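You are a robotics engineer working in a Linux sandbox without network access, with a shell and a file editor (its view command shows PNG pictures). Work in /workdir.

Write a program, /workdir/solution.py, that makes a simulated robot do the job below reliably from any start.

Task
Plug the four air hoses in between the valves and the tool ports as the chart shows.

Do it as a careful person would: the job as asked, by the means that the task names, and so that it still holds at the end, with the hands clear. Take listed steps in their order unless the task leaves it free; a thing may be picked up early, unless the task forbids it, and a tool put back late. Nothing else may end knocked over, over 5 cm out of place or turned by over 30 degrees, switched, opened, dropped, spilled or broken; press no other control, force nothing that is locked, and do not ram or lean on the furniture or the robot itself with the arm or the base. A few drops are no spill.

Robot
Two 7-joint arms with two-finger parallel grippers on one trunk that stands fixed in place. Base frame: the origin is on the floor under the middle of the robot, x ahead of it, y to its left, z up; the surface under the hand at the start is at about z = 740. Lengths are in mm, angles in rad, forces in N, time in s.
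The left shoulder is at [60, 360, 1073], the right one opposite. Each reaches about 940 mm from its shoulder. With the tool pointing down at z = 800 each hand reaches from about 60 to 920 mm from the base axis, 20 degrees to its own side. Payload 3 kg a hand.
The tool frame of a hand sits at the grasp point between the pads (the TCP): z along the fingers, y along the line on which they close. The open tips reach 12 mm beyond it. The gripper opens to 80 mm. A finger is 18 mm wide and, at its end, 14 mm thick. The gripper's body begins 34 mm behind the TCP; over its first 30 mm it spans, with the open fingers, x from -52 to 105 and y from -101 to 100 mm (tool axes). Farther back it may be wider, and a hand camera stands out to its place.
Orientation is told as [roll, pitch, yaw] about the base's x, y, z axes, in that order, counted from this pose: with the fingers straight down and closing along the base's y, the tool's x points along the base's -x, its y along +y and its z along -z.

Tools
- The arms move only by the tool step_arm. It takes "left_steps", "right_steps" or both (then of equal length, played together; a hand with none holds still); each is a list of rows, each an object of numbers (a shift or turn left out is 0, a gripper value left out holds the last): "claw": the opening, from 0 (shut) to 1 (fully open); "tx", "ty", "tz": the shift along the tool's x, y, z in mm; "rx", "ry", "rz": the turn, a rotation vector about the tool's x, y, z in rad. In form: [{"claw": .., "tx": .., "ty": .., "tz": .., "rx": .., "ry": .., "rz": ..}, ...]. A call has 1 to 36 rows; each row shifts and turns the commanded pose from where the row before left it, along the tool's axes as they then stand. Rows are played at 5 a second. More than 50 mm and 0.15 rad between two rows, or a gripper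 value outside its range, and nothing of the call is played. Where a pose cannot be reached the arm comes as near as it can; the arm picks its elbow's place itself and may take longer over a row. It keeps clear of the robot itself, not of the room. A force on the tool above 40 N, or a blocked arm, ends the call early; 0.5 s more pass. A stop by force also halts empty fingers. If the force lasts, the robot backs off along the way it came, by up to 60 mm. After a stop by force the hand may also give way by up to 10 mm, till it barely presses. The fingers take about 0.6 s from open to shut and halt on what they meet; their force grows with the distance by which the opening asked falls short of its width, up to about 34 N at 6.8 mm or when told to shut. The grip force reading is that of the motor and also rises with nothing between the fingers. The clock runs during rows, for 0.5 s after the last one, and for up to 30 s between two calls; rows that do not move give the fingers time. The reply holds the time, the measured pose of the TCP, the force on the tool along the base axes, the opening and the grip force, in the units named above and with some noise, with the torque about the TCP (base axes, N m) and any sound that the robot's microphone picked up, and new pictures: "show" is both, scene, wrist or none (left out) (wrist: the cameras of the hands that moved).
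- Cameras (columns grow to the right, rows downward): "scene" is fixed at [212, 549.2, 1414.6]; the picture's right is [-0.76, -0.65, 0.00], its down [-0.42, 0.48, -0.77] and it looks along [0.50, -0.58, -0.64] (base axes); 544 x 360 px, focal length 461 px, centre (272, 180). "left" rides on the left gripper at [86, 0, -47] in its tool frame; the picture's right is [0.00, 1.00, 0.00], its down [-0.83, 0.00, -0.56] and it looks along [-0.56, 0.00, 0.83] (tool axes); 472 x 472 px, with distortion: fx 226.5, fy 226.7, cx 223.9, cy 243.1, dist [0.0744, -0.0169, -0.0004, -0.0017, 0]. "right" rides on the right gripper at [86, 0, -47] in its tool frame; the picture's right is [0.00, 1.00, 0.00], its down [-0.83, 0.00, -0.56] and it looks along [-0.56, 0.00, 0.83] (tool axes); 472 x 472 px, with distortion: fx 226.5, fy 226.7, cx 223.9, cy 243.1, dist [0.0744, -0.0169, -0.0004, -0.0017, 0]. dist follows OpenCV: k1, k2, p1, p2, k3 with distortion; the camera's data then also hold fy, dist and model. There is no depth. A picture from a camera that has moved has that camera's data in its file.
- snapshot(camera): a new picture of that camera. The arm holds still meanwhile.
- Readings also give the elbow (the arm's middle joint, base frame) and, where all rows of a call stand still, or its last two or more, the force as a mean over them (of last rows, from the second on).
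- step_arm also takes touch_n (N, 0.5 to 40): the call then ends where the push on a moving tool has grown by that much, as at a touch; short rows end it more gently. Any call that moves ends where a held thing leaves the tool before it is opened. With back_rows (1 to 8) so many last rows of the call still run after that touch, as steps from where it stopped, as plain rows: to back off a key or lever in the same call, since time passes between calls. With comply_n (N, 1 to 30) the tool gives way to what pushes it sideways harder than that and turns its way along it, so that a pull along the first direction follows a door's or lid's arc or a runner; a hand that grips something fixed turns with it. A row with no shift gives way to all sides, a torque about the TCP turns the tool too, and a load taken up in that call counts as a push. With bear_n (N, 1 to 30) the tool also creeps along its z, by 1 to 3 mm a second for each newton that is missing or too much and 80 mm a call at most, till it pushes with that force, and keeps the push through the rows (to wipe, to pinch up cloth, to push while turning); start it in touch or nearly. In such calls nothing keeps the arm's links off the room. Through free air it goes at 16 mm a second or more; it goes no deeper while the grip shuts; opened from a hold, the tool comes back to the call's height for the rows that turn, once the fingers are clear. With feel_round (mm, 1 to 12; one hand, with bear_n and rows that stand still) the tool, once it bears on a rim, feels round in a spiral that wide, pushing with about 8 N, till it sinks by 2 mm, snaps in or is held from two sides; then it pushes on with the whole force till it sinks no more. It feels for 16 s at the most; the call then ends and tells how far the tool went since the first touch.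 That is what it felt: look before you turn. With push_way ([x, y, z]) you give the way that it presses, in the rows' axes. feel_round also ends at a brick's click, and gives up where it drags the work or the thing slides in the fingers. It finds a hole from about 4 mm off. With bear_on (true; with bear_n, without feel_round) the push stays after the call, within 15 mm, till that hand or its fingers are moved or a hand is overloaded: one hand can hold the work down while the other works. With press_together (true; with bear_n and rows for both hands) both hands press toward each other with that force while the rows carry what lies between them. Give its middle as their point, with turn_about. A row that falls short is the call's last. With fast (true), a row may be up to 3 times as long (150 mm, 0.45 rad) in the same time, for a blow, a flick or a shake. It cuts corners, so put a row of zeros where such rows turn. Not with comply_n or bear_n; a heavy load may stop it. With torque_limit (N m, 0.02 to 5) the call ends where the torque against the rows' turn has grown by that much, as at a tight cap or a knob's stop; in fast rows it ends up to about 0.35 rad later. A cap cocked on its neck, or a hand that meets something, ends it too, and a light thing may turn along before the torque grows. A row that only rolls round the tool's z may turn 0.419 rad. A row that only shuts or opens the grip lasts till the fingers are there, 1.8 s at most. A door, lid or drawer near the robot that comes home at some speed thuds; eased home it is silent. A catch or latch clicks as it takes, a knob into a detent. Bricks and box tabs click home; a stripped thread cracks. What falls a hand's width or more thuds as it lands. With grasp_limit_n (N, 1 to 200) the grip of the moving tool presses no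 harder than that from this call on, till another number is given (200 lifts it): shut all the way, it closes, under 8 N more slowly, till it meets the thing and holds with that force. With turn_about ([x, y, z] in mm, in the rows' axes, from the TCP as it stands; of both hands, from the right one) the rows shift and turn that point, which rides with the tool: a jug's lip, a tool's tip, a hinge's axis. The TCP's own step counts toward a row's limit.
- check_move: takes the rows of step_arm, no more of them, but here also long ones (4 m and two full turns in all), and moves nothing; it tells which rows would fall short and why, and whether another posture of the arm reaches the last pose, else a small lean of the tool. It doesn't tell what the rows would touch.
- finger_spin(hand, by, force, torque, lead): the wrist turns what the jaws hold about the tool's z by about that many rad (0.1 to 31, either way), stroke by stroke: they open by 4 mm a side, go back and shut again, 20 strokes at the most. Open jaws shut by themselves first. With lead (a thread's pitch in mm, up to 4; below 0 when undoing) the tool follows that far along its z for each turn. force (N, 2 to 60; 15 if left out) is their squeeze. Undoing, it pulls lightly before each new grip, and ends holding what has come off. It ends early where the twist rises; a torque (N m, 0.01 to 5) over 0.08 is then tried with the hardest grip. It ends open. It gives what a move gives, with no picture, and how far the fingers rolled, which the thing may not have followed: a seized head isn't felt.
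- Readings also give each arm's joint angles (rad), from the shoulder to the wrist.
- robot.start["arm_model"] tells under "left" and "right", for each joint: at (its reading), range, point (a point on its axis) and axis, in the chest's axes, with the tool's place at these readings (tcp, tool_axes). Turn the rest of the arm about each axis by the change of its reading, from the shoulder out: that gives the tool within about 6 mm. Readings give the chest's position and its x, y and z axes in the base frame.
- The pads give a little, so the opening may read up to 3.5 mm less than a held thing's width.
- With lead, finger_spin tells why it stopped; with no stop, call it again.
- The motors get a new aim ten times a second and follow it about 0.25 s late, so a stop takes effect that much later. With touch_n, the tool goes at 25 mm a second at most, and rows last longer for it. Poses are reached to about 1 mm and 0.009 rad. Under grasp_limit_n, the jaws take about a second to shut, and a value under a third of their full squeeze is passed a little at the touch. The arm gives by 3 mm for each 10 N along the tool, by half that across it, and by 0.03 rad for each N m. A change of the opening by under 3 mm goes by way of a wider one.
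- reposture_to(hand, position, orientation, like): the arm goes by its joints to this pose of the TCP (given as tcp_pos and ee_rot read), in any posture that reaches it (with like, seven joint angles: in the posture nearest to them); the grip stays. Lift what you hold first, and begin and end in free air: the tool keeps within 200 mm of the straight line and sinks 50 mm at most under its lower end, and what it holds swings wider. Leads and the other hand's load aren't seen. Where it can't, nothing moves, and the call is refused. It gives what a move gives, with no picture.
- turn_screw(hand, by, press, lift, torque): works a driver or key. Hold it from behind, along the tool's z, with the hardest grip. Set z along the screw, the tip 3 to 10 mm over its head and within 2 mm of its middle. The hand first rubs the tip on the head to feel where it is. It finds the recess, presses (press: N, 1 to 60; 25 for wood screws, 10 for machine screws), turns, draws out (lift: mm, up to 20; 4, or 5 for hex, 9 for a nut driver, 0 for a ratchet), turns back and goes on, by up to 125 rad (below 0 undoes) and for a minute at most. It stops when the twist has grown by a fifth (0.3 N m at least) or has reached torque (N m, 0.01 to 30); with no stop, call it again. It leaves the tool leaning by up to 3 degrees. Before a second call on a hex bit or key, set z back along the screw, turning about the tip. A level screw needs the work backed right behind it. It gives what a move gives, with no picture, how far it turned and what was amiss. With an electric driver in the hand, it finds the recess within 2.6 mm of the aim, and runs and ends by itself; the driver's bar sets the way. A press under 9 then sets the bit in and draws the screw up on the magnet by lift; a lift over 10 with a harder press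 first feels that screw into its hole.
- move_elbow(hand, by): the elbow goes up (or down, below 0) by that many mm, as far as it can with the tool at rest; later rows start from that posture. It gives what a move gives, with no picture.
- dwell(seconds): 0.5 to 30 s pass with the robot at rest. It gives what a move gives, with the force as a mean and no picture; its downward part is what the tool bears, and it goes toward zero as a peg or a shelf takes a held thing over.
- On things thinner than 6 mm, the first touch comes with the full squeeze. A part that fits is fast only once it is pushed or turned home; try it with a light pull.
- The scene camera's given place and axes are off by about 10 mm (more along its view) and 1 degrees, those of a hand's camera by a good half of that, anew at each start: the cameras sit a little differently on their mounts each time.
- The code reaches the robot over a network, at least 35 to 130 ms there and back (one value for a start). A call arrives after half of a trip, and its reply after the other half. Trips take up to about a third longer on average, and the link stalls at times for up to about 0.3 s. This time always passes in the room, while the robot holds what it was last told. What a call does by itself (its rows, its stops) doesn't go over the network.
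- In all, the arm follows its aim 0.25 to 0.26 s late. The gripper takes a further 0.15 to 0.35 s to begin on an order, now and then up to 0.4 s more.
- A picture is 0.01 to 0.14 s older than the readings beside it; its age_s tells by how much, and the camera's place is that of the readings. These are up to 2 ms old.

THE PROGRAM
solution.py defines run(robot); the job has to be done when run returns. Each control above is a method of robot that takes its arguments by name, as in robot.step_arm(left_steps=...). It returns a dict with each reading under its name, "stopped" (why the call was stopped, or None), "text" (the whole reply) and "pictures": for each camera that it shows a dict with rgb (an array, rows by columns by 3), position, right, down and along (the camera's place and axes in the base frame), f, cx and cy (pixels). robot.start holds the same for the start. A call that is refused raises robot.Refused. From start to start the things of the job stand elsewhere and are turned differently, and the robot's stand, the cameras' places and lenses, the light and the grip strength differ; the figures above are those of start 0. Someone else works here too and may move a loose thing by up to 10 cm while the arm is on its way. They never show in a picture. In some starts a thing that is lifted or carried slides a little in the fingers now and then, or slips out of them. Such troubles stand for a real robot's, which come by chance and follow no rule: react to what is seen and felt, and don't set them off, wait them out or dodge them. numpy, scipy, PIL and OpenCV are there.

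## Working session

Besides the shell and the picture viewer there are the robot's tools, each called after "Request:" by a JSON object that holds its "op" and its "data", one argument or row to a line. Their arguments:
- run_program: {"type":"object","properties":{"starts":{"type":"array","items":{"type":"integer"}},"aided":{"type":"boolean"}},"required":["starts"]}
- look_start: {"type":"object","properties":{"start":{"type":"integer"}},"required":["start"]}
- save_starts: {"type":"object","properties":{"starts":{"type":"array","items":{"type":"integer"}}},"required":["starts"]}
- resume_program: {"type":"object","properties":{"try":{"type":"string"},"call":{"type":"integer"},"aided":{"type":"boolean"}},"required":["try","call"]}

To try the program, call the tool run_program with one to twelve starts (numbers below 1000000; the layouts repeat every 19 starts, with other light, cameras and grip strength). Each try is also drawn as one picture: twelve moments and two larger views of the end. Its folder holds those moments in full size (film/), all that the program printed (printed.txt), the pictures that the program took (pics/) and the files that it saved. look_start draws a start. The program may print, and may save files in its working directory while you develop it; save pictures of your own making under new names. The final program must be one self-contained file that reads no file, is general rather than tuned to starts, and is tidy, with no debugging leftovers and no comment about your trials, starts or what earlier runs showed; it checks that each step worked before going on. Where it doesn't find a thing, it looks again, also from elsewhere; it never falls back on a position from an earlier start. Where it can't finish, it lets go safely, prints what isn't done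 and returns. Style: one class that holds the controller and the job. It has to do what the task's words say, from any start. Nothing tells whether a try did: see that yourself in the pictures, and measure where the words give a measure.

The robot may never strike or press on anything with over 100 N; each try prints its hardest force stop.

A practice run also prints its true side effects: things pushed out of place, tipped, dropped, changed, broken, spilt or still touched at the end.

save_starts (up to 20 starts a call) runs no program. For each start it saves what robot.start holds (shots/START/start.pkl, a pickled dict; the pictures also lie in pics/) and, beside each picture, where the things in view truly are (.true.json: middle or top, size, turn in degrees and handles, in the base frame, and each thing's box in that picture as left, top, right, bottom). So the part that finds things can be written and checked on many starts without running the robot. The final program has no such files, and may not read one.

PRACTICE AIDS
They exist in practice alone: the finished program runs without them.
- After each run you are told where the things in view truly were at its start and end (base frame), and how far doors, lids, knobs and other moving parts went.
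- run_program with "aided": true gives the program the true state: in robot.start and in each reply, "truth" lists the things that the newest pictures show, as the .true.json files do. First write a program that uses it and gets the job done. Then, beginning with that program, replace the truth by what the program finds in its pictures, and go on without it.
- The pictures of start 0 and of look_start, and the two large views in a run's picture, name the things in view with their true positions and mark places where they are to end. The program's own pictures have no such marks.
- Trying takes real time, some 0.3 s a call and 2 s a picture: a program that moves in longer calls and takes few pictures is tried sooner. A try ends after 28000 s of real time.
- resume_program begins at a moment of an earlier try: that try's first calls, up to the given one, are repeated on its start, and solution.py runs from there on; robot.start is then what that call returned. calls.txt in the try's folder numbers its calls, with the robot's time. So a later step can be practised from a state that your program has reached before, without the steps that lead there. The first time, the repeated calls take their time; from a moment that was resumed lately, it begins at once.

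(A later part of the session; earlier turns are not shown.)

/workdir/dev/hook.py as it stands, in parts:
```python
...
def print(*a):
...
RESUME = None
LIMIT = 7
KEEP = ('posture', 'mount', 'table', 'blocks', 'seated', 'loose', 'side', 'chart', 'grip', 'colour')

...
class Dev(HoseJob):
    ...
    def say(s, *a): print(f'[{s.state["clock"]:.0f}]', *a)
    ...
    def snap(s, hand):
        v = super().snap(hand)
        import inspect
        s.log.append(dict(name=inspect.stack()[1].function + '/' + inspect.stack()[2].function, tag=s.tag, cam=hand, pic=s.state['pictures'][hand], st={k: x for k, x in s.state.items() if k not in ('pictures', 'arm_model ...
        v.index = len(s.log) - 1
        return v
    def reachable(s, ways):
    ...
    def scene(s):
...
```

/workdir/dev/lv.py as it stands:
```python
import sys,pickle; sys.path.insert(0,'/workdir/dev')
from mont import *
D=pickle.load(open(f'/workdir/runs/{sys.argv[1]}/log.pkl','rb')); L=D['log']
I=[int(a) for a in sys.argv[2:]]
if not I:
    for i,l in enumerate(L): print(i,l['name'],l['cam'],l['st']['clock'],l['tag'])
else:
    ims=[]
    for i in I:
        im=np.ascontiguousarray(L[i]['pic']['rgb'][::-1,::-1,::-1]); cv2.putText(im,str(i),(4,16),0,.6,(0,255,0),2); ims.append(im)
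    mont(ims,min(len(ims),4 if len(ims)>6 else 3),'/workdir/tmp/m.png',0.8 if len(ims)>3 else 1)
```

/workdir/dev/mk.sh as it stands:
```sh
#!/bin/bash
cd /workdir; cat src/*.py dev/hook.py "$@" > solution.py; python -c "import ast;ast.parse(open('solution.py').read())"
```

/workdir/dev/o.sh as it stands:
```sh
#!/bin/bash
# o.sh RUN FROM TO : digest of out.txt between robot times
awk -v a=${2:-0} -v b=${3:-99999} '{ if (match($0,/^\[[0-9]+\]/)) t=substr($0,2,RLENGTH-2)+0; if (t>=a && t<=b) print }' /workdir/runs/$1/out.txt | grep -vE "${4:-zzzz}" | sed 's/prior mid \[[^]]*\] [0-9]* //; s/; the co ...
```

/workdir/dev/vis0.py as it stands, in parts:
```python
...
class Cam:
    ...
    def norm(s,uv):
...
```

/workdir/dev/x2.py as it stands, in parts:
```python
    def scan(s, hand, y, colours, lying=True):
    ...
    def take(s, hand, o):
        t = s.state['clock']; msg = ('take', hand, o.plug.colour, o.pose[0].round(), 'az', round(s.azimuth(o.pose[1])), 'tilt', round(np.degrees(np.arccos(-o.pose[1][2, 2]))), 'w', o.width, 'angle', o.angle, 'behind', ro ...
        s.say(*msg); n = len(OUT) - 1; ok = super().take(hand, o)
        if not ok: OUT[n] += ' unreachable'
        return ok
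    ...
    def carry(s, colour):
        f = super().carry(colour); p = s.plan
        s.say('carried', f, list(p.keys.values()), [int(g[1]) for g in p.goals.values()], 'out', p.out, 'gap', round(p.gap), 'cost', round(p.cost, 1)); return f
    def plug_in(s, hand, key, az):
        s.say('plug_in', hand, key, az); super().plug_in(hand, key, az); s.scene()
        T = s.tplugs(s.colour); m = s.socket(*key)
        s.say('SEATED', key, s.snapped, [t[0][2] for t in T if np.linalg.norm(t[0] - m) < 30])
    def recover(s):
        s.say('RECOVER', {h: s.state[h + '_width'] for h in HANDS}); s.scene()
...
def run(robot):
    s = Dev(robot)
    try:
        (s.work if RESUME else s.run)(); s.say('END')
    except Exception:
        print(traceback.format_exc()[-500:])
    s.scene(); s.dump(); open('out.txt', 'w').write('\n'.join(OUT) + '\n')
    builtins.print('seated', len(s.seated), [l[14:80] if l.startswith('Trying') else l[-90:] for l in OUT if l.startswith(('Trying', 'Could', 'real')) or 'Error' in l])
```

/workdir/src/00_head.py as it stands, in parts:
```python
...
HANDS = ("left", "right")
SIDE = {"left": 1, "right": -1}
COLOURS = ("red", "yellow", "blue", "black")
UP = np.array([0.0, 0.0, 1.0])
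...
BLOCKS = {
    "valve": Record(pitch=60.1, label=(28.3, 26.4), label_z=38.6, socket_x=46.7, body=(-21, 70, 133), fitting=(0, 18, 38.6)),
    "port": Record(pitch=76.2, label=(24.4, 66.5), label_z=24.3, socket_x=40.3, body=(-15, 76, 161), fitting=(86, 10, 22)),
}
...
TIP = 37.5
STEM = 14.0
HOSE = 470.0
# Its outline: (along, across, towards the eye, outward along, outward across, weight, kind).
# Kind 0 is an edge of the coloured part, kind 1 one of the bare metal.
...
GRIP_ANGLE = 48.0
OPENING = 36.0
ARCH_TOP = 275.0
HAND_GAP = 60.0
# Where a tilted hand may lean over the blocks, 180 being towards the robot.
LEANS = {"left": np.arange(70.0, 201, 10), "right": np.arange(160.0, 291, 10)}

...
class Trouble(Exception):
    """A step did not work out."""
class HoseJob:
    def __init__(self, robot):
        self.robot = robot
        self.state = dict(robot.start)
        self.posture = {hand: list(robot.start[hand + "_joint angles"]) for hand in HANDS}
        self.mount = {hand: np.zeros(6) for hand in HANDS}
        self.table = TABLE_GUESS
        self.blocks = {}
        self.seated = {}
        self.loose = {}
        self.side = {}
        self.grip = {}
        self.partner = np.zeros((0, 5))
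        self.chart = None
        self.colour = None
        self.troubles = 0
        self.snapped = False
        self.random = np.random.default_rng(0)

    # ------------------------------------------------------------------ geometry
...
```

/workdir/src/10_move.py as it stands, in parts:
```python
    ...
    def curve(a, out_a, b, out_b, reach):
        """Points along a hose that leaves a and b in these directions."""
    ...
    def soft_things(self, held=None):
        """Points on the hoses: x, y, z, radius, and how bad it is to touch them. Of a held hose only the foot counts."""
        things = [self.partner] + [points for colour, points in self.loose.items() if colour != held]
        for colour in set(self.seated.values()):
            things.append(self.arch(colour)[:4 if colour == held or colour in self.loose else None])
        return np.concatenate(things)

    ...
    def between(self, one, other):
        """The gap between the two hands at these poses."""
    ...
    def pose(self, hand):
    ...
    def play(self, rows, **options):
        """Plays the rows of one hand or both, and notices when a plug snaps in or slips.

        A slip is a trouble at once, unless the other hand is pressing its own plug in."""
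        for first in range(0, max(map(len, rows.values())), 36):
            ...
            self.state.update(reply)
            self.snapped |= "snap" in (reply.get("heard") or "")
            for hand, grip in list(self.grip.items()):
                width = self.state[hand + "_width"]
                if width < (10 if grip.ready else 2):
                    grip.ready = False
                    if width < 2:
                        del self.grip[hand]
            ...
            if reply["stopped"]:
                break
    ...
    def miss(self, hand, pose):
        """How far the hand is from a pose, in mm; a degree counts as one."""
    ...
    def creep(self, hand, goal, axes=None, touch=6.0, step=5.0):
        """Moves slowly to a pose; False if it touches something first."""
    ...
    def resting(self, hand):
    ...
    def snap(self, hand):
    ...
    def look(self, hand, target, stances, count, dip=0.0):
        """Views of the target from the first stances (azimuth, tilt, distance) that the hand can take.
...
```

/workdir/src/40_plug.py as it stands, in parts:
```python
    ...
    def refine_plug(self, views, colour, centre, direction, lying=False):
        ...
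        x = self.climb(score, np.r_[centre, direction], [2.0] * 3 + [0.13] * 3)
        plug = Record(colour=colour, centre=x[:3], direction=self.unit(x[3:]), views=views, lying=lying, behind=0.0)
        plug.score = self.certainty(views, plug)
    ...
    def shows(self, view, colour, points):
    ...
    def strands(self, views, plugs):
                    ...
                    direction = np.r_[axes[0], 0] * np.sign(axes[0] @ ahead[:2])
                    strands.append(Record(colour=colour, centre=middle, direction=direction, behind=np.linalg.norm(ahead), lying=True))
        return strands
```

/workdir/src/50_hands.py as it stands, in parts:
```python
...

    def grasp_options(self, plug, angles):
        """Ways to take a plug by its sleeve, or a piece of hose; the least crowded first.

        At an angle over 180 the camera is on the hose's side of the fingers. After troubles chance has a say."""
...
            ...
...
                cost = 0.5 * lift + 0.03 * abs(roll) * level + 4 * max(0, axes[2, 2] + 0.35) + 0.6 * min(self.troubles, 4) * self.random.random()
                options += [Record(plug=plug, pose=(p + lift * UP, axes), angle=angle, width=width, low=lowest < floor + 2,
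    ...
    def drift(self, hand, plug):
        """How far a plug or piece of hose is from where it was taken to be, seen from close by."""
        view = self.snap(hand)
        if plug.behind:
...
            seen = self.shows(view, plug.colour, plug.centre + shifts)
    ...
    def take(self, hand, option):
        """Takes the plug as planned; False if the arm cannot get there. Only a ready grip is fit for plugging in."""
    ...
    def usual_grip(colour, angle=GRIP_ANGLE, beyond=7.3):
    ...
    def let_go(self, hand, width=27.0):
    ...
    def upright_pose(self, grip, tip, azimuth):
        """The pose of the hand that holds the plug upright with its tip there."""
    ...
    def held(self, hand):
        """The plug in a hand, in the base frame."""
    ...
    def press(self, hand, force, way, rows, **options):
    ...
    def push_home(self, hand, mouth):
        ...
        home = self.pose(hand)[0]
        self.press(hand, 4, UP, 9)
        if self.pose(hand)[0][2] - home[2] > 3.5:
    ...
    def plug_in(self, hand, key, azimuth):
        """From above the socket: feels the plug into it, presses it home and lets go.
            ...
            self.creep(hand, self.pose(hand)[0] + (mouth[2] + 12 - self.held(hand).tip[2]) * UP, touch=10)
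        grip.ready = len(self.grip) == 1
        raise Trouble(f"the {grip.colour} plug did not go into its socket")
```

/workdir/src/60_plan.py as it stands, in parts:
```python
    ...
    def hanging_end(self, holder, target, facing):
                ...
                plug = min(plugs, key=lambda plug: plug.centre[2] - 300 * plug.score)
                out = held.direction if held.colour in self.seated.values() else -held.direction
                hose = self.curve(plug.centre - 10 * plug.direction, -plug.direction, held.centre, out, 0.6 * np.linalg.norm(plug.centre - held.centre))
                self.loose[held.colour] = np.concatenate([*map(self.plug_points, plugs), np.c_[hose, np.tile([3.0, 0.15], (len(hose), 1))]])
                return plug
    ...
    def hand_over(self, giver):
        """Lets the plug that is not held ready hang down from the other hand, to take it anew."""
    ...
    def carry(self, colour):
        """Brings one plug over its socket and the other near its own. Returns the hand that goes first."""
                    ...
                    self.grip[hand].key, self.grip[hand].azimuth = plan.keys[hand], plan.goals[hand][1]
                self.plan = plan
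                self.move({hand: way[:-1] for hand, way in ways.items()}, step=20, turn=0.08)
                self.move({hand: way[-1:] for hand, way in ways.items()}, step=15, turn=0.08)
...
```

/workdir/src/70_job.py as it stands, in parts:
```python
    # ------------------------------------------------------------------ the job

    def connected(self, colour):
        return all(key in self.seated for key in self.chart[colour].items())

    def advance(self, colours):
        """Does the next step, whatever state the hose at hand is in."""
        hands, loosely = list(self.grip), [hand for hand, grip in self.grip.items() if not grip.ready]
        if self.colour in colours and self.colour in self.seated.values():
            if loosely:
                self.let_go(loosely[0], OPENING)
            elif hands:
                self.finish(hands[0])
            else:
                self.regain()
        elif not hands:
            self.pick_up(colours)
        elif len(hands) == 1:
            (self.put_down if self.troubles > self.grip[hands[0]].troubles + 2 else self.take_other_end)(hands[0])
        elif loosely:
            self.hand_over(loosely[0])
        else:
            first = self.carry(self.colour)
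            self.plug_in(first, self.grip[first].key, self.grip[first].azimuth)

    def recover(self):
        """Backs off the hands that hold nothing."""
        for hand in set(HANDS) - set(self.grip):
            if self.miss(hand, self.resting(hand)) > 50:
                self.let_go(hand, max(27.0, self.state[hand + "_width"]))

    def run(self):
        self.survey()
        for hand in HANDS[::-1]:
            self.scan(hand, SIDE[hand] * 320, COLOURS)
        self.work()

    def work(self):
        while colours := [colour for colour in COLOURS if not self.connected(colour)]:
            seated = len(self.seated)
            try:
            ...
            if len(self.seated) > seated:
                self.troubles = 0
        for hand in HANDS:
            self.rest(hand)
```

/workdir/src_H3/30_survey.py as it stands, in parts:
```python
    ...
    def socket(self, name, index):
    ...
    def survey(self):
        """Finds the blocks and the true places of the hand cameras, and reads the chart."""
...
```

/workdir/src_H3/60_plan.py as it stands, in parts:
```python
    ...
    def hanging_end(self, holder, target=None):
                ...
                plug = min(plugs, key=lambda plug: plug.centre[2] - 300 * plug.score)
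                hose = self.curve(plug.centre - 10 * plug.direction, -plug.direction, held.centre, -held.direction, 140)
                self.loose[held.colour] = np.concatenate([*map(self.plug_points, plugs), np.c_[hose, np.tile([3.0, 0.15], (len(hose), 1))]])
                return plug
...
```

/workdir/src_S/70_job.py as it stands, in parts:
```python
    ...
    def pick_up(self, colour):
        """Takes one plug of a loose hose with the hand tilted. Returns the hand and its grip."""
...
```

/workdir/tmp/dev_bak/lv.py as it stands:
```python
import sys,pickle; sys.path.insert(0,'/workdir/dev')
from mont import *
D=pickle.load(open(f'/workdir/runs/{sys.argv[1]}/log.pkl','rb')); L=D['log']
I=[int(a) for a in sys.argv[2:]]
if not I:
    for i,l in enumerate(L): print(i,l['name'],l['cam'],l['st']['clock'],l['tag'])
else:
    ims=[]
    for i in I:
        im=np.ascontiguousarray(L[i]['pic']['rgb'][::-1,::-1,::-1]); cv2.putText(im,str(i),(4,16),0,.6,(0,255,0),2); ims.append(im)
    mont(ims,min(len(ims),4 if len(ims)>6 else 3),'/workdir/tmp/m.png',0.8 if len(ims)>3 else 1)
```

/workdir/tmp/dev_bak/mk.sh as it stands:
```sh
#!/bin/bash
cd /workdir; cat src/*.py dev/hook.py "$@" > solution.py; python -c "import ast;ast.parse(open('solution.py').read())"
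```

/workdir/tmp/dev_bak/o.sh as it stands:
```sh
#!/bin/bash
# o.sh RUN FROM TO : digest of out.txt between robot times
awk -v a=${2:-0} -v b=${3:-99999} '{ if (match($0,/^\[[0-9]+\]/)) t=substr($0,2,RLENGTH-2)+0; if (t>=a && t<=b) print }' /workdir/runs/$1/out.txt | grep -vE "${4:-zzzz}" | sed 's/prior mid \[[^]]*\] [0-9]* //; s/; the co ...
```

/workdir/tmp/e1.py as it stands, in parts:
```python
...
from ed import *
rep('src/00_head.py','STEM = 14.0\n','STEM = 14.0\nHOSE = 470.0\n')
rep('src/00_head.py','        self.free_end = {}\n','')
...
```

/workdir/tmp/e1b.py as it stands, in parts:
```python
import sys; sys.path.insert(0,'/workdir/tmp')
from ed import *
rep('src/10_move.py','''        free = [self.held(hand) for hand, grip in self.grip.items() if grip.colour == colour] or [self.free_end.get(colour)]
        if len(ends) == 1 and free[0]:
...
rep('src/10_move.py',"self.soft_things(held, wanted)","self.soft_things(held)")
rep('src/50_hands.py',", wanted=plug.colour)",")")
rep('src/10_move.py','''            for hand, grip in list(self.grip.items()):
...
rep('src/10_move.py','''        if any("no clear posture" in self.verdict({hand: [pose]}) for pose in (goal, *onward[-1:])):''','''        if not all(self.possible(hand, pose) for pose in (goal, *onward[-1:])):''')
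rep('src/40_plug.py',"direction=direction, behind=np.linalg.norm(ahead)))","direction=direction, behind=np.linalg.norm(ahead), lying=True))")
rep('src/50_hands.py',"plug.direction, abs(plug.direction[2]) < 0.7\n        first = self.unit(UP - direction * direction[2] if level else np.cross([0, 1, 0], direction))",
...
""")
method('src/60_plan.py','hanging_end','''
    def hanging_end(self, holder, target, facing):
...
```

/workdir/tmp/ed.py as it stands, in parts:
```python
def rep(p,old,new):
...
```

```bash
cd /workdir && cp -r src src_R3 && rm src/65_regain.py && cat > tmp/e2.py <<'E'
import sys; sys.path.insert(0,'/workdir/tmp')
from ed import *
rep('src/00_head.py','HOSE = 470.0\n','')
rep('src/00_head.py','HAND_GAP = 60.0\n','HAND_GAP = 60.0\nPATIENCE = 15\n')
rep('src/00_head.py','        self.troubles = 0\n','        self.troubles = 0\n        self.failures = dict.fromkeys(COLOURS, 0)\n')
rep('src/00_head.py','        self.snapped = False\n','        self.snapped = False\n        self.doubt = False\n')
rep('src/10_move.py','''            self.snapped |= "snap" in (reply.get("heard") or "")
''','''            self.snapped |= "snap" in (reply.get("heard") or "")
            self.doubt |= "pop" in (reply.get("heard") or "")
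''')
rep('src/10_move.py','notices when a plug snaps in or slips.','notices when a plug snaps in, pops out or slips.')
rep('src/10_move.py',"[:4 if colour == held or colour in self.loose else None]","[:4 if colour == held else None]")
rep('src/50_hands.py',"self.press(hand, 4, UP, 9)","self.press(hand, 3, UP, 11)")
rep('src/50_hands.py',"""        view = self.snap(hand)
        if plug.behind:
""","""        if plug.seated:
            return np.zeros(3)
        view = self.snap(hand)
        if plug.behind:
""")
rep('src/40_plug.py',"lying=lying, behind=0.0)","lying=lying, seated=False, behind=0.0)")
rep('src/40_plug.py',"behind=np.linalg.norm(ahead), lying=True))","lying=True, seated=False,\n                                          behind=np.linalg.norm(ahead)))")
rep('src/50_hands.py',"        grip.ready = len(self.grip) == 1\n","        grip.ready = False\n")
rep('src/60_plan.py',"""                out = held.direction if held.colour in self.seated.values() else -held.direction
                hose = self.curve(plug.centre - 10 * plug.direction, -plug.direction, held.centre, out, 0.6 * np.linalg.norm(plug.centre - held.centre))
""","""                hose = self.curve(plug.centre - 10 * plug.direction, -plug.direction, held.centre, -held.direction, 140)
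""")
rep('src/60_plan.py',"                self.plan = plan\n","")
open('/workdir/src/70_job.py','w').write('''    # ------------------------------------------------------------------ the job

    def connected(self, colour):
        return all(key in self.seated for key in self.chart[colour].items())

    def inspect(self):
        """Looks at the sockets from both sides, and forgets the plugs that are no longer in them."""
        middle, views = np.mean([self.socket(*key) for key in itertools.product(BLOCKS, range(4))], 0), []
        for hand, turns in itertools.product(HANDS, ((85, 70, 100), (30, 15, 45))):
            views += self.look(hand, middle, [(180 - SIDE[hand] * turn, tilt, distance) for distance in (330, 390)
                                              for turn in turns for tilt in (20, 10)], 1)
        for key, colour in list(self.seated.items()):
            sleeve = self.socket(*key) + np.outer(TIP - STEM + np.arange(-6, 7, 3), UP)
            if len(views) > 2 and sum(self.shows(view, colour, sleeve).mean() > 0.5 for view in views) < 2:
                print(f"A {colour} plug has come out.")
                del self.seated[key]
        self.doubt = False

    def unplug(self, colour):
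        """Draws the only seated plug of a hose out again with a light pull, so that the hose can be handled afresh."""
        key = next(key for key in self.chart[colour].items() if key in self.seated)
        self.colour, self.doubt, self.partner = self.seated.pop(key), True, np.zeros((0, 5))
        mouth, grip = self.socket(*key), self.usual_grip(colour)
        leans = sorted((cost + self.chance(), hand, azimuth) for hand in HANDS for cost, azimuth in self.leans(hand, grip, key))
        self.seated[key] = colour
        plug = Record(colour=colour, seated=True, behind=0.0)
        for _, hand, azimuth in leans[:10]:
            if self.take(hand, Record(plug=plug, pose=self.upright_pose(grip, mouth - STEM * UP, azimuth),
                                      angle=GRIP_ANGLE, width=27.0, low=False)):
                for force in (8, 11):
                    self.press(hand, force, UP, 6)
                    if self.held(hand).tip[2] > mouth[2] - 5:
                        del self.seated[key]
                        self.doubt = False
                        return self.creep(hand, self.pose(hand)[0] + 200 * UP, touch=5, step=10)
                del self.grip[hand]
                break
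        raise Trouble(f"the {colour} plug could not be drawn out")

    def advance(self, colours):
        """Does the next step, whatever state the hoses are in."""
        hands, loosely = list(self.grip), [hand for hand, grip in self.grip.items() if not grip.ready]
        begun = [colour for colour in colours if colour in self.seated.values()]
        if not hands:
            if self.doubt:
                self.inspect()
            elif begun:
                self.unplug(begun[0])
            else:
                self.pick_up(colours)
        elif self.colour in begun:
            (self.let_go if loosely else self.finish)(hands[0])
        elif len(hands) == 1:
            (self.put_down if self.troubles > self.grip[hands[0]].troubles + 2 else self.take_other_end)(hands[0])
        elif loosely:
            self.hand_over(loosely[0])
        else:
            first = self.carry(self.colour)
            self.plug_in(first, self.grip[first].key, self.grip[first].azimuth)

    def attempt(self, step, *arguments):
        """Tries a step, and tells whether it went without trouble."""
        try:
            step(*arguments)
        except (Trouble, self.robot.Refused) as trouble:
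            print(f"Trouble: {trouble}")
            return False
        return True

    def recover(self):
        """Backs off the hands that hold nothing."""
        for hand in HANDS:
            if hand not in self.grip and self.miss(hand, self.resting(hand)) > 50:
                self.let_go(hand, max(27.0, self.state[hand + "_width"]))

    def give_up(self):
        """Lets go of the hose at hand; unless an end is seated, it is first laid on the table."""
        for hand in list(self.grip):
            if len(self.grip) > 1 or self.colour in self.seated.values() or not self.attempt(self.put_down, hand):
                self.attempt(self.let_go, hand, OPENING)

    def work(self):
        """Goes on step by step until every hose is connected or has been given up."""
        while (colours := [colour for colour in COLOURS if not self.connected(colour) and self.failures[colour] < PATIENCE]) or self.doubt:
            seated = len(self.seated)
            if not self.attempt(self.advance, colours):
                self.troubles += 1
                self.attempt(self.recover)
                if not colours:
                    break
                self.failures[self.colour if self.colour in colours else colours[0]] += 1
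                if self.failures[self.colour] >= PATIENCE:
                    self.give_up()
            elif len(self.seated) > seated:
                self.troubles = 0
                self.doubt |= len(self.seated) == 2 * len(COLOURS)

    def prepare(self):
        self.survey()
        for hand in HANDS[::-1]:
            self.scan(hand, SIDE[hand] * 320, COLOURS)

    def run(self):
        if any(self.attempt(self.prepare) for _ in range(3)):
            self.work()
        for hand in HANDS:
            self.attempt(self.rest, hand)
        missing = [colour for colour in COLOURS if not (self.chart and self.connected(colour))]
        print(f"Not plugged in: {', '.join(missing)}." if missing else "All four hoses are plugged in.")


def run(robot):
    HoseJob(robot).run()
''')
rep('src/50_hands.py',"0.6 * min(self.troubles, 4) * self.random.random()","self.chance()")
rep('src/50_hands.py','''    def grasp_options(self''','''    def chance(self):
        """A random cost that grows with the troubles, so that a choice which failed is not made for ever."""
        return 0.6 * min(self.troubles, 4) * self.random.random()

    def grasp_options(self''')
rep('src/50_hands.py'," of the fingers. After troubles chance has a say."," of the fingers.")
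rep('src/00_head.py',"        self.colour = None\n","        self.colour = COLOURS[0]\n")
# dev
s=open('/workdir/dev/x2.py').read()
import re
s=re.sub(r"    def trace\(s.*?(?=    def hand_over)","",s,flags=re.S)
s=s.replace("""f = super().carry(colour); p = s.plan
        s.say('carried', f, list(p.keys.values()), [int(g[1]) for g in p.goals.values()], 'out', p.out, 'gap', round(p.gap), 'cost', round(p.cost, 1)); return f""",
"""f = super().carry(colour)
        s.say('carried', f, [(s.grip[h].key, int(s.grip[h].azimuth)) for h in HANDS], 'gap', round(s.between(*map(s.pose, HANDS)))); return f
    def inspect(s):
        n = len(s.log); seated = dict(s.seated); s.views = []; super().inspect()
        s.say('inspect', n, len(s.log), ' '.join(c[:3] + ':' + ''.join(str(int(5 * s.shows(v, c, s.socket(*k) + np.outer(TIP - STEM + np.arange(-6, 7, 3), UP)).mean())) for v in s.views) for k, c in seated.items()))
    def unplug(s, colour):
        s.say('unplug', colour); super().unplug(colour); s.scene()""")
s=s.replace("(s.work if RESUME else s.run)(); s.say('END')","s.prepare = (lambda: 0) if RESUME else s.prepare; s.run(); s.say('END')").replace("l[14:80] if l.startswith('Trying')","l[9:70] if l.startswith('Trouble')").replace("('Trying', 'Could', 'real')","('Trouble', 'Not ', 'A ', 'real')")
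open('/workdir/dev/x2.py','w').write(s)
rep('dev/hook.py',"        v.index = len(s.log) - 1\n","        v.index = len(s.log) - 1; s.views = getattr(s, 'views', [])[-5:] + [v]\n")
rep('dev/hook.py',"'grip', 'colour')","'grip', 'colour', 'doubt')")
E
python tmp/e2.py && python dev/lint.py && dev/mk.sh dev/x2.py dev/x3.py; sed -i 's/\[0:0\]//' dev/o.sh; cat src/50_hands.py | sed -n 1,75p
```

```text
undefined set() set() unused set() set() lines 1359
    # ------------------------------------------------------------------ taking and plugging in

    def chance(self):
        """A random cost that grows with the troubles, so that a choice which failed is not made for ever."""
        return 0.6 * min(self.troubles, 4) * self.random.random()

    def grasp_options(self, plug, angles):
        """Ways to take a plug by its sleeve, or a piece of hose; the least crowded first.

        At an angle over 180 the camera is on the hose's side of the fingers."""
        options, direction, level = [], plug.direction, plug.lying
        first = self.unit(UP - direction * direction[2] if abs(direction[2]) < 0.9 else np.cross([0, 1, 0], direction))
        floor, widths = float(self.ground(plug.centre)), (26.0, 18.0) if plug.behind else (OPENING, 26.0, 21.0)
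        for roll, angle in itertools.product((0, -12, 12, -25, 25) if level else range(0, 360, 10), angles):
            side = Rotation.from_rotvec(direction * np.radians(roll)).apply(first)
            axes = self.frame(direction, side, angle) if angle < 180 else self.frame(-direction, side, angle - 180)
            p = plug.centre - 3.5 * direction + (6.5 if angle < 70 or plug.behind else 5.0) * side
            lowest = p[2] + 12 * axes[2, 2] - 9 * abs(axes[2, 0]) - (OPENING / 2 + 14) * abs(axes[2, 1])
            lift = max(0.0, floor - lowest)
            if axes[2, 2] < 0.05 and abs(self.azimuth(axes) - 180) < 125 and lift < 3.5:
                cost = 0.5 * lift + 0.03 * abs(roll) * level + 4 * max(0, axes[2, 2] + 0.35) + self.chance()
                options += [Record(plug=plug, pose=(p + lift * UP, axes), angle=angle, width=width, low=lowest < floor + 2,
                                   cost=cost + 0.8 * rank) for rank, width in enumerate(widths)]
        for width in widths if options else ():
            chosen = [option for option in options if option.width == width]
            poses = [(option.pose[0] - back * option.pose[1][:, 2], option.pose[1]) for option in chosen for back in (0, 22, 50)]
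            crowded = self.crowding(poses, width).reshape(-1, 3).max(1)
            for option, cost in zip(chosen, crowded + self.pinching(poses[::3], width, plug)):
                option.cost += cost
        return sorted(options, key=lambda option: option.cost)

    def drift(self, hand, plug):
        """How far a plug or piece of hose is from where it was taken to be, seen from close by."""
        if plug.seated:
            return np.zeros(3)
        view = self.snap(hand)
        if plug.behind:
            shifts = np.outer(np.arange(-8, 8.1, 0.5), self.pose(hand)[1][:, 1])
            seen = self.shows(view, plug.colour, plug.centre + shifts)
            if seen.sum() > 3:
                return shifts[seen].mean(0)
        else:
            now = self.refine_plug([*plug.views, view, view], plug.colour, plug.centre, plug.direction, plug.lying)
            if self.certainty([view], now) > 0.28 and np.linalg.norm(now.centre - plug.centre) < 7:
                return now.centre - plug.centre
        raise Trouble(f"the {plug.colour} hose is no longer where it was")

    def take(self, hand, option):
        """Takes the plug as planned; False if the arm cannot get there. Only a ready grip is fit for plugging in."""
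        plug, (p, axes) = option.plug, option.pose
        self.use(hand)
        way = self.route(hand, (p - 50 * axes[:, 2], axes), onward=[option.pose])
        if way is None:
            return False
        self.set_opening(hand, option.width)
        self.move({hand: way}, step=30)
        p = p + self.drift(hand, plug) * [1, 1, not option.low]
        if not self.creep(hand, p - 6 * axes[:, 2] + 2 * option.low * UP, axes, step=10):
            raise Trouble(f"the {hand} hand did not get to the {plug.colour} plug")
        self.creep(hand, p + 3 * option.low * UP, axes, touch=4, step=2)
        if option.low and not self.creep(hand, p - 1.5 * UP, axes, touch=3, step=0.7):
            self.move({hand: [(self.pose(hand)[0] + (0.5 if option.angle == GRIP_ANGLE else 1.2) * UP, axes)]})
        width = self.set_opening(hand, 0)
        if self.state["stopped"]:
            self.move({hand: [(self.pose(hand)[0] + UP, axes)]})
            width = self.set_opening(hand, 0)
        if not (2 < width < 8 if plug.behind else 12 < width < 19.5):
            raise Trouble(f"the fingers missed the {plug.colour} plug")
        grip = self.grip[hand] = self.usual_grip(plug.colour, option.angle)
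        grip.behind, grip.ready, grip.troubles = plug.behind, option.angle == GRIP_ANGLE and not plug.behind, self.troubles
        self.loose.pop(plug.colour, None)
        return True

    @staticmethod
    def usual_grip(colour, angle=GRIP_ANGLE, beyond=7.3):
```

Request:
{"op": "run_program", "data": {
  "starts": [6],
  "aided": true
}}

```text
start 6: the program ran to its end; ended at 199 s after 155 calls; force stops 0; side effects: none; picture: runs/037_start6/film.png
truly, at the start (base frame, mm): blue air hose middle [736.0, -418.0, 744.0]; blue hose plug middle [612.0, -406.0, 748.0], turned -83.0 degrees; blue hose plug middle [619.0, -462.0, 748.0], turned -83.0 degrees; red air hose middle [724.0, 324.0, 744.0]; red hose plug middle [602.0, 351.0, 748.0], turned -90.0 degrees; red hose plug middle [603.0, 295.0, 748.0], turned -90.0 degrees; yellow air hose middle [722.0, 172.0, 744.0]; yellow hose plug middle [597.0, 170.0, 748.0], turned -76.0 degrees; yellow hose plug middle [611.0, 116.0, 748.0], turned -76.0 degrees; black air hose middle [717.0, -248.0, 744.0]; black hose plug middle [590.0, -248.0, 748.0], turned -69.0 degrees; black hose plug middle [610.0, -301.0, 748.0], turned -69.0 degrees
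truly, at the end (base frame, mm): blue air hose middle [736.0, -418.0, 744.0]; blue hose plug middle [612.0, -406.0, 748.0], turned -83.0 degrees; blue hose plug middle [619.0, -462.0, 748.0], turned -83.0 degrees; red air hose middle [724.0, 324.0, 744.0]; red hose plug middle [602.0, 351.0, 748.0], turned -90.0 degrees; red hose plug middle [603.0, 295.0, 748.0], turned -90.0 degrees; yellow air hose middle [722.0, 172.0, 744.0]; yellow hose plug middle [597.0, 170.0, 748.0], turned -76.0 degrees; black air hose middle [767.0, -165.0, 877.0]; black hose plug middle [764.0, -88.0, 796.0], turned -59.0 degrees; black hose plug middle [699.0, -153.0, 763.0], turned -66.0 degrees; hose chart middle [1050.0, -63.0, 873.0], turned -78.0 degrees
seated 1 ['dropped on purpose', "            ^^^^^^\nAttributeError: 'types.SimpleNamespace' object has no attribute 'cost'\n", 'real 161 calls 75 checks 25 views 22']
```

```bash
cd /workdir && sed -i "s/'cost', round(o.cost, 1))/'cost', round(getattr(o, 'cost', 0), 1))/" dev/x2.py && dev/mk.sh dev/x2.py dev/x3.py && python dev/lint.py
```

```text
undefined set() set() unused set() set() lines 1359
```

Request:
{"op": "run_program", "data": {
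  "starts": [7],
  "aided": true
}}

```text
start 7: the program ran to its end; ended at 1768 s after 1293 calls; force stops 1, the hardest at 40 N; side effects: none; picture: runs/038_start7/film.png
truly, at the start (base frame, mm): blue air hose middle [708.0, -400.0, 744.0]; blue hose plug middle [584.0, -390.0, 748.0], turned -82.0 degrees; blue hose plug middle [592.0, -445.0, 748.0], turned -82.0 degrees; red air hose middle [750.0, 367.0, 744.0]; red hose plug middle [635.0, 319.0, 748.0], turned -54.0 degrees; red hose plug middle [668.0, 274.0, 748.0], turned -54.0 degrees; yellow air hose middle [758.0, 136.0, 744.0]; yellow hose plug middle [663.0, 187.0, 748.0], turned -127.0 degrees; yellow hose plug middle [629.0, 142.0, 748.0], turned -126.0 degrees; black air hose middle [728.0, -294.0, 744.0]; black hose plug middle [607.0, -266.0, 748.0], turned -90.0 degrees; black hose plug middle [607.0, -322.0, 748.0], turned -90.0 degrees
truly, at the end (base frame, mm): blue air hose middle [718.0, 24.0, 914.0]; blue hose plug middle [653.0, 40.0, 798.0], turned -77.0 degrees; blue hose plug middle [763.0, -12.0, 796.0], turned -73.0 degrees; red air hose middle [720.0, 13.0, 914.0]; red hose plug middle [764.0, 64.0, 798.0], turned -144.0 degrees; red hose plug middle [652.0, -21.0, 798.0], turned -159.0 degrees; yellow air hose middle [720.0, -94.0, 907.0]; yellow hose plug middle [652.0, -80.0, 797.0], turned -20.0 degrees; yellow hose plug middle [764.0, -164.0, 796.0], turned -95.0 degrees; black air hose middle [708.0, -106.0, 915.0]; black hose plug middle [652.0, -140.0, 797.0], turned -19.0 degrees; black hose plug middle [764.0, -89.0, 796.0], turned -19.0 degrees
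seated 8 ['the blue hose is no longer where it was', 'dropped on purpose', 'the blue plug could not be drawn out', 'the blue plug could not be drawn out', 'dropped on purpose', 'the black plug could not be drawn out', 'the black hose is no longer where it was', 'the black hose is no longer where it was', 'dropped on purpose', 'the red plug could not be drawn out', 'the red plug could not be drawn out', 'dropped on purpose', 'the yellow plug could not be drawn out', 'the yellow plug could not be drawn out', 'real 1637 calls 638 checks 194 views 155']
```

```bash
cd /workdir; dev/o.sh 038_start7 0 1000 "unreachable [a-z]|File|\^|~|==|bear_n': (5|22|24)|held #|RECOVER|plug_in|scan" | head -90; grep inspect runs/038_start7/out.txt; grep -E "force on the tool|exceed" runs/038_start7/calls.txt | grep -v "as was asked" | head -3 | cut -c1-300
```

```text
[91] take right blue [ 608. -443. 756.] az 191 tilt 40 w 36 angle 48 behind 0 cost 0.3
[138] hanging [ 716. -395. 1141.] waited 5 #[17, 18, 19] [ 667. -306. 948.] dir 271 20 0.74 [([667, -304, 948], 20)]
[138] take left blue [ 664. -295. 962.] az 124 tilt 66 w 36 angle 48 behind 0 cost 0.2
Trouble: the blue hose is no longer where it was
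[163] hanging [ 716. -396. 1141.] waited 5 #[22, 23, 24] [ 664. -310. 928.] dir 269 21 0.66 [([664, -308, 928], 21)]
[163] take left blue [ 660. -299. 942.] az 137 tilt 65 w 36 angle 48 behind 0 cost 0.5
[189] carried left [(('valve', 0), 110), (('port', 1), 250)] gap 78
[206] left {'bear_n': 3} [649. 45.5 818.1] F [4.8, -0.1, -3.8] 
[213] SEATED ('valve', 0) True [796]
[221] DROP right [764. -13. 812.]
Trouble: dropped on purpose
[227] unplug blue
[227] take left blue [649. 46. 813.] az 110 tilt 48 w 27 angle 48 behind 0 cost 0
[248] left {'bear_n': 8} [649.8 45.2 813.8] F [-0.7, 2.4, -8.8] 
[250] left {'bear_n': 11} [650. 45.2 814.9] F [-1.3, 2.6, -11] 
Trouble: the blue plug could not be drawn out
[281] inspect 27 31 blu:5555
[281] unplug blue
[281] take left blue [654. 46. 813.] az 70 tilt 48 w 27 angle 48 behind 0 cost 0
[301] left {'bear_n': 8} [654.4 45.7 813.4] F [2.3, 1.1, -8.5] 
[303] left {'bear_n': 11} [654.3 45.5 814.9] F [1.3, 1.6, -10.1] 
Trouble: the blue plug could not be drawn out
[336] inspect 31 35 blu:5555
[336] unplug blue
[336] take left blue [649. 46. 813.] az 110 tilt 48 w 27 angle 48 behind 0 cost 0
[356] left {'bear_n': 8} [650. 46.5 816.7] F [-0.4, 0.7, -4.2] 
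[358] left {'bear_n': 11} [649.6 46. 833.8] F [0.2, -0.2, 0] pop 
[397] hanging [ 713. 294. 1141.] waited 5 #[36, 37, 38] [717. 192. 935.] dir 68 25 0.61 [([717, 193, 935], 25)]
[397] take right blue [710. 181. 947.] az 229 tilt 72 w 36 angle 48 behind 0 cost 0.7
[423] carried left [(('valve', 0), 110), (('port', 1), 250)] gap 82
[437] left {'bear_n': 3} [650. 46.6 811.4] F [0.7, 0.8, -4] 
[443] SEATED ('valve', 0) True [798]
[467] right {'bear_n': 3} [761.8 -19.3 813.4] F [-1.9, -1, -3.7] 
[474] SEATED ('port', 1) True [796]
[483] take right black [ 623. -323. 756.] az 180 tilt 42 w 36 angle 48 behind 0 cost 0.7
[530] hanging [ 715. -395. 1140.] waited 9 #[47, 48, 49] [ 665. -306. 952.] dir 276 20 0.71 [([665, -304, 952], 20)]
[530] take left black [ 660. -296. 966.] az 135 tilt 65 w 36 angle 48 behind 0 cost 0.2
[559] carried right [(('valve', 3), 160), (('port', 2), 250)] gap 77
[572] right {'bear_n': 3} [761.7 -94.7 813.9] F [0.3, -0.3, -3.4] 
[578] SEATED ('port', 2) True [797]
[578] DROP left [ 558. -107. 851.]
Trouble: dropped on purpose
[586] unplug black
[586] take right black [761. -96. 813.] az 240 tilt 48 w 27 angle 48 behind 0 cost 0
[606] right {'bear_n': 8} [760.6 -95.4 814.3] F [-0.8, -1.3, -8.4] 
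[608] right {'bear_n': 11} [760.5 -95.4 819.3] F [-2.3, -2.3, -3.4] 
Trouble: the black plug could not be drawn out
[646] inspect 52 56 blu:5555 blu:5555 bla:5555
[646] unplug black
[646] take right black [762. -96. 813.] az 250 tilt 48 w 27 angle 48 behind 0 cost 0
[658] right {'bear_n': 8} [762.1 -96.2 828.5] F [-1, -0.8, -0.4] pop 
[714] hanging [ 714. -397. 1139.] waited 21 #[61, 62] [ 666. -300. 915.] dir 279 26 0.74 [([669, -299, 918], 26)]
[714] take left black [ 661. -288. 928.] az 135 tilt 71 w 36 angle 48 behind 0 cost 1.2
Trouble: the black hose is no longer where it was
[761] hanging [ 714. -396. 1139.] waited 25 #[71, 72, 73] [ 665. -301. 904.] dir 277 27 0.69 [([665, -299, 903], 27)]
[761] take left black [ 661. -288. 917.] az 122 tilt 74 w 36 angle 48 behind 0 cost 0.7
Trouble: the black hose is no longer where it was
[805] hanging [ 714. -397. 1139.] waited 25 #[81, 82, 83] [ 665. -301. 892.] dir 270 28 0.67 [([666, -299, 892], 27)]
[805] take left black [ 663. -287. 904.] az 115 tilt 74 w 36 angle 48 behind 0 cost 1.2
[830] carried right [(('valve', 3), 160), (('port', 2), 250)] gap 78
[865] right {'bear_n': 3} [ 767. -109.6 809.9] F [4, -3.6, -1.8] 
[882] right {'bear_n': 3} [761.5 -96.4 802.7] F [3.8, 1.8, -4.4] 
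[888] SEATED ('port', 2) True [796]
[911] left {'bear_n': 3} [ 647. -138.9 816.5] F [-1.4, 0.2, -3.5] 
[917] SEATED ('valve', 3) True [797]
[925] take left yellow [676. 176. 755.] az 143 tilt 41 w 36 angle 48 behind 0 cost 10 unreachable
[925] take left yellow [676. 176. 755.] az 143 tilt 41 w 26 angle 48 behind 0 cost 10.8 unreachable
[925] take left red [649. 327. 755.] az 216 tilt 42 w 36 angle 48 behind 0 cost 11.1
[971] hanging [ 714. 294. 1141.] waited 5 #[92, 93, 94] [663. 203. 952.] dir 83 20 0.78 [([663, 204, 952], 20)]
[971] take right red [658. 192. 966.] az 225 tilt 65 w 36 angle 48 behind 0 cost 0.5
[997] carried right [(('port', 0), 90), (('valve', 1), 190)] gap 51
[281] inspect 27 31 blu:5555
[336] inspect 31 35 blu:5555
[646] inspect 52 56 blu:5555 blu:5555 bla:5555
[1094] inspect 97 101 blu:5555 blu:5555 bla:5055 bla:5555 red:0555
[1150] inspect 101 105 blu:5555 blu:5555 bla:5055 bla:5555 red:0555
[1527] inspect 132 136 blu:5555 blu:5555 bla:4055 bla:3555 red:0555 red:5555 yel:5555
[1580] inspect 136 140 blu:5525 blu:5555 bla:3055 bla:3555 red:0555 red:5555 yel:5555
[1763] inspect 151 155 blu:5505 blu:5555 bla:5355 bla:0555 red:0545 red:5555 yel:5555 yel:4555
```

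```bash
cd /workdir && dev/o.sh 038_start7 640 890 "unreachable [a-z]|File|\^|~|==|RECOVER|scan" | head -60; grep -n "40 N\|above" runs/038_start7/out.txt | cut -c1-200; grep -n "F \[" runs/038_start7/out.txt | grep -v bear_n | cut -c1-200;  python dev/lv.py 038_start7 | sed -n 57,90p | awk '{printf "%s:%s:%s:%d ", $1,$2,$3,$4}'
```

```text
[646] inspect 52 56 blu:5555 blu:5555 bla:5555
[646] unplug black
[646] take right black [762. -96. 813.] az 250 tilt 48 w 27 angle 48 behind 0 cost 0
[658] right {'bear_n': 8} [762.1 -96.2 828.5] F [-1, -0.8, -0.4] pop 
[714] hanging [ 714. -397. 1139.] waited 21 #[61, 62] [ 666. -300. 915.] dir 279 26 0.74 [([669, -299, 918], 26)]
[714] take left black [ 661. -288. 928.] az 135 tilt 71 w 36 angle 48 behind 0 cost 1.2
Trouble: the black hose is no longer where it was
[761] hanging [ 714. -396. 1139.] waited 25 #[71, 72, 73] [ 665. -301. 904.] dir 277 27 0.69 [([665, -299, 903], 27)]
[761] take left black [ 661. -288. 917.] az 122 tilt 74 w 36 angle 48 behind 0 cost 0.7
Trouble: the black hose is no longer where it was
[805] hanging [ 714. -397. 1139.] waited 25 #[81, 82, 83] [ 665. -301. 892.] dir 270 28 0.67 [([666, -299, 892], 27)]
[805] take left black [ 663. -287. 904.] az 115 tilt 74 w 36 angle 48 behind 0 cost 1.2
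[830] carried right [(('valve', 3), 160), (('port', 2), 250)] gap 78
[830] plug_in right ('port', 2) 250
[832] held #85 w=16.8 slid 0 err along -8.5 across -1 tilt 23
[846] right {'bear_n': 5, 'feel_round': 5} [ 765.4 -105.9 806.5] F [-0.9, -0.9, 0.9] sank
[848] right {'bear_n': 22} [ 767.5 -108.7 803.3] F [-5.8, -5.1, 22.7] 
[850] right {'bear_n': 24} [ 767.7 -109.1 804.5] F [-0.2, -1.9, 25.1] 
[851] right {'bear_n': 24} [ 768. -108.4 803.3] F [-4.1, -4.3, 22.3] 
[853] right {'bear_n': 24} [ 768.6 -107.6 803.4] F [-4, -5.2, 23.2] 
[855] right {'bear_n': 24} [ 768.7 -108.8 802.3] F [5.4, 0.7, 19.5] 
[857] right {'bear_n': 24} [ 770.9 -109.1 801.7] F [-0.5, -3.6, 21.9] 
[858] right {'bear_n': 24} [ 770. -109.1 801.9] F [3.1, -2.4, 24.2] 
[860] right {'bear_n': 24} [ 768.8 -108.9 802.3] F [3.4, -2.6, 23.1] 
[862] right {'bear_n': 24} [ 769.1 -108.8 801.9] F [0.1, -3.9, 24.6] 
[865] right {'bear_n': 3} [ 767. -109.6 809.9] F [4, -3.6, -1.8] 
[868] held #86 w=17 slid -12 err along 1.5 across 4 tilt 3
[877] right {'bear_n': 5, 'feel_round': 5} [761.3 -97.2 809.1] F [0.1, 0.5, 2.1] sank
[879] right {'bear_n': 22} [761.5 -96.5 802.6] F [-6.9, 0.2, 22.6] snap 
[882] right {'bear_n': 3} [761.5 -96.4 802.7] F [3.8, 1.8, -4.4] 
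[888] SEATED ('port', 2) True [796]
235:[1350]     left {} [675.6 175.9 752.3] F [-0.8, 0.1, 1.1]  the force on the tool passed its limit at 40 N (the readings are from after the 
235:[1350]     left {} [675.6 175.9 752.3] F [-0.8, 0.1, 1.1]  the force on the tool passed its limit at 40 N (the readings are from after the 
56:settle/settle:right:682 57:settle/settle:right:685 58:settle/settle:right:689 59:settle/settle:right:693 60:settle/settle:right:697 61:settle/settle:right:701 62:look/hanging_end:left:709 63:look/hanging_end:left:714 64:drift/take:left:723 65:settle/settle:right:728 66:settle/settle:right:732 67:settle/settle:right:736 68:settle/settle:right:740 69:settle/settle:right:744 70:settle/settle:right:748 71:settle/settle:right:752 72:look/hanging_end:left:756 73:look/hanging_end:left:760 74:drift/take:left:768 75:settle/settle:right:772 76:settle/settle:right:776 77:settle/settle:right:780 78:settle/settle:right:784 79:settle/settle:right:788 80:settle/settle:right:792 81:settle/settle:right:796 82:look/hanging_end:left:801 83:look/hanging_end:left:805 84:drift/take:left:813 85:check_grip/check_grip:right:831 86:check_grip/check_grip:right:868 87:check_grip/check_grip:left:898 88:look/scan:left:921 89:look/scan:left:925 
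```

```bash
cd /workdir && python dev/lv.py 038_start7 56 61 65 71 75 81 85 86; dev/o.sh 038_start7 1300 1400 "File|\^|~|==|RECOVER" | head; grep -n "^[0-9]*.*13[45][0-9]\." runs/038_start7/calls.txt | head -12 | cut -c1-220
```

```text
[1306] plug_in left ('port', 0) 90
[1307] held #117 w=15.2 slid -1 err along 0.7 across 2 tilt 1
[1316] left {'bear_n': 5, 'feel_round': 5} [764.9 69.7 819.1] F [0.6, -0.1, -0.5] sank
[1318] left {'bear_n': 22} [764.9 69.5 813.1] F [-7.1, 0.2, 20.7] snap 
[1320] left {'bear_n': 3} [764.6 69.4 814.5] F [0.5, 0.7, -4.4] 
[1327] SEATED ('port', 0) True [798]
[1336] scan left 320 True [118, 119] {} yellow 639,133,748/144/0.82 672,177,748/143/0.78
[1336] take left yellow [676. 176. 753.] az 143 tilt 0 w 36 angle 90 behind 0 cost 12.5
[1350] left {} [675.6 175.9 752.3] F [-0.8, 0.1, 1.1] the force on the tool passed its limit at 40 N (the readings are from after the 
[1381] hanging [ 714. 294. 1140.] waited 5 #[122, 123, 124] [723. 214. 989.] dir 62 31 0.65 [([723, 215, 989], 31)]
975:975 1342.2 s step_arm
976:976 1343.2 s step_arm
977:977 1343.3 s snapshot
978:978 1345.7 s step_arm
979:979 1346.9 s step_arm
980:980 1348.9 s step_arm
981:981 1349.8 s step_arm
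982:982 1350.8 s step_arm
983:983 1352.5 s step_arm
984:984 1352.6 s check_move
985:985 1359.4 s step_arm
```

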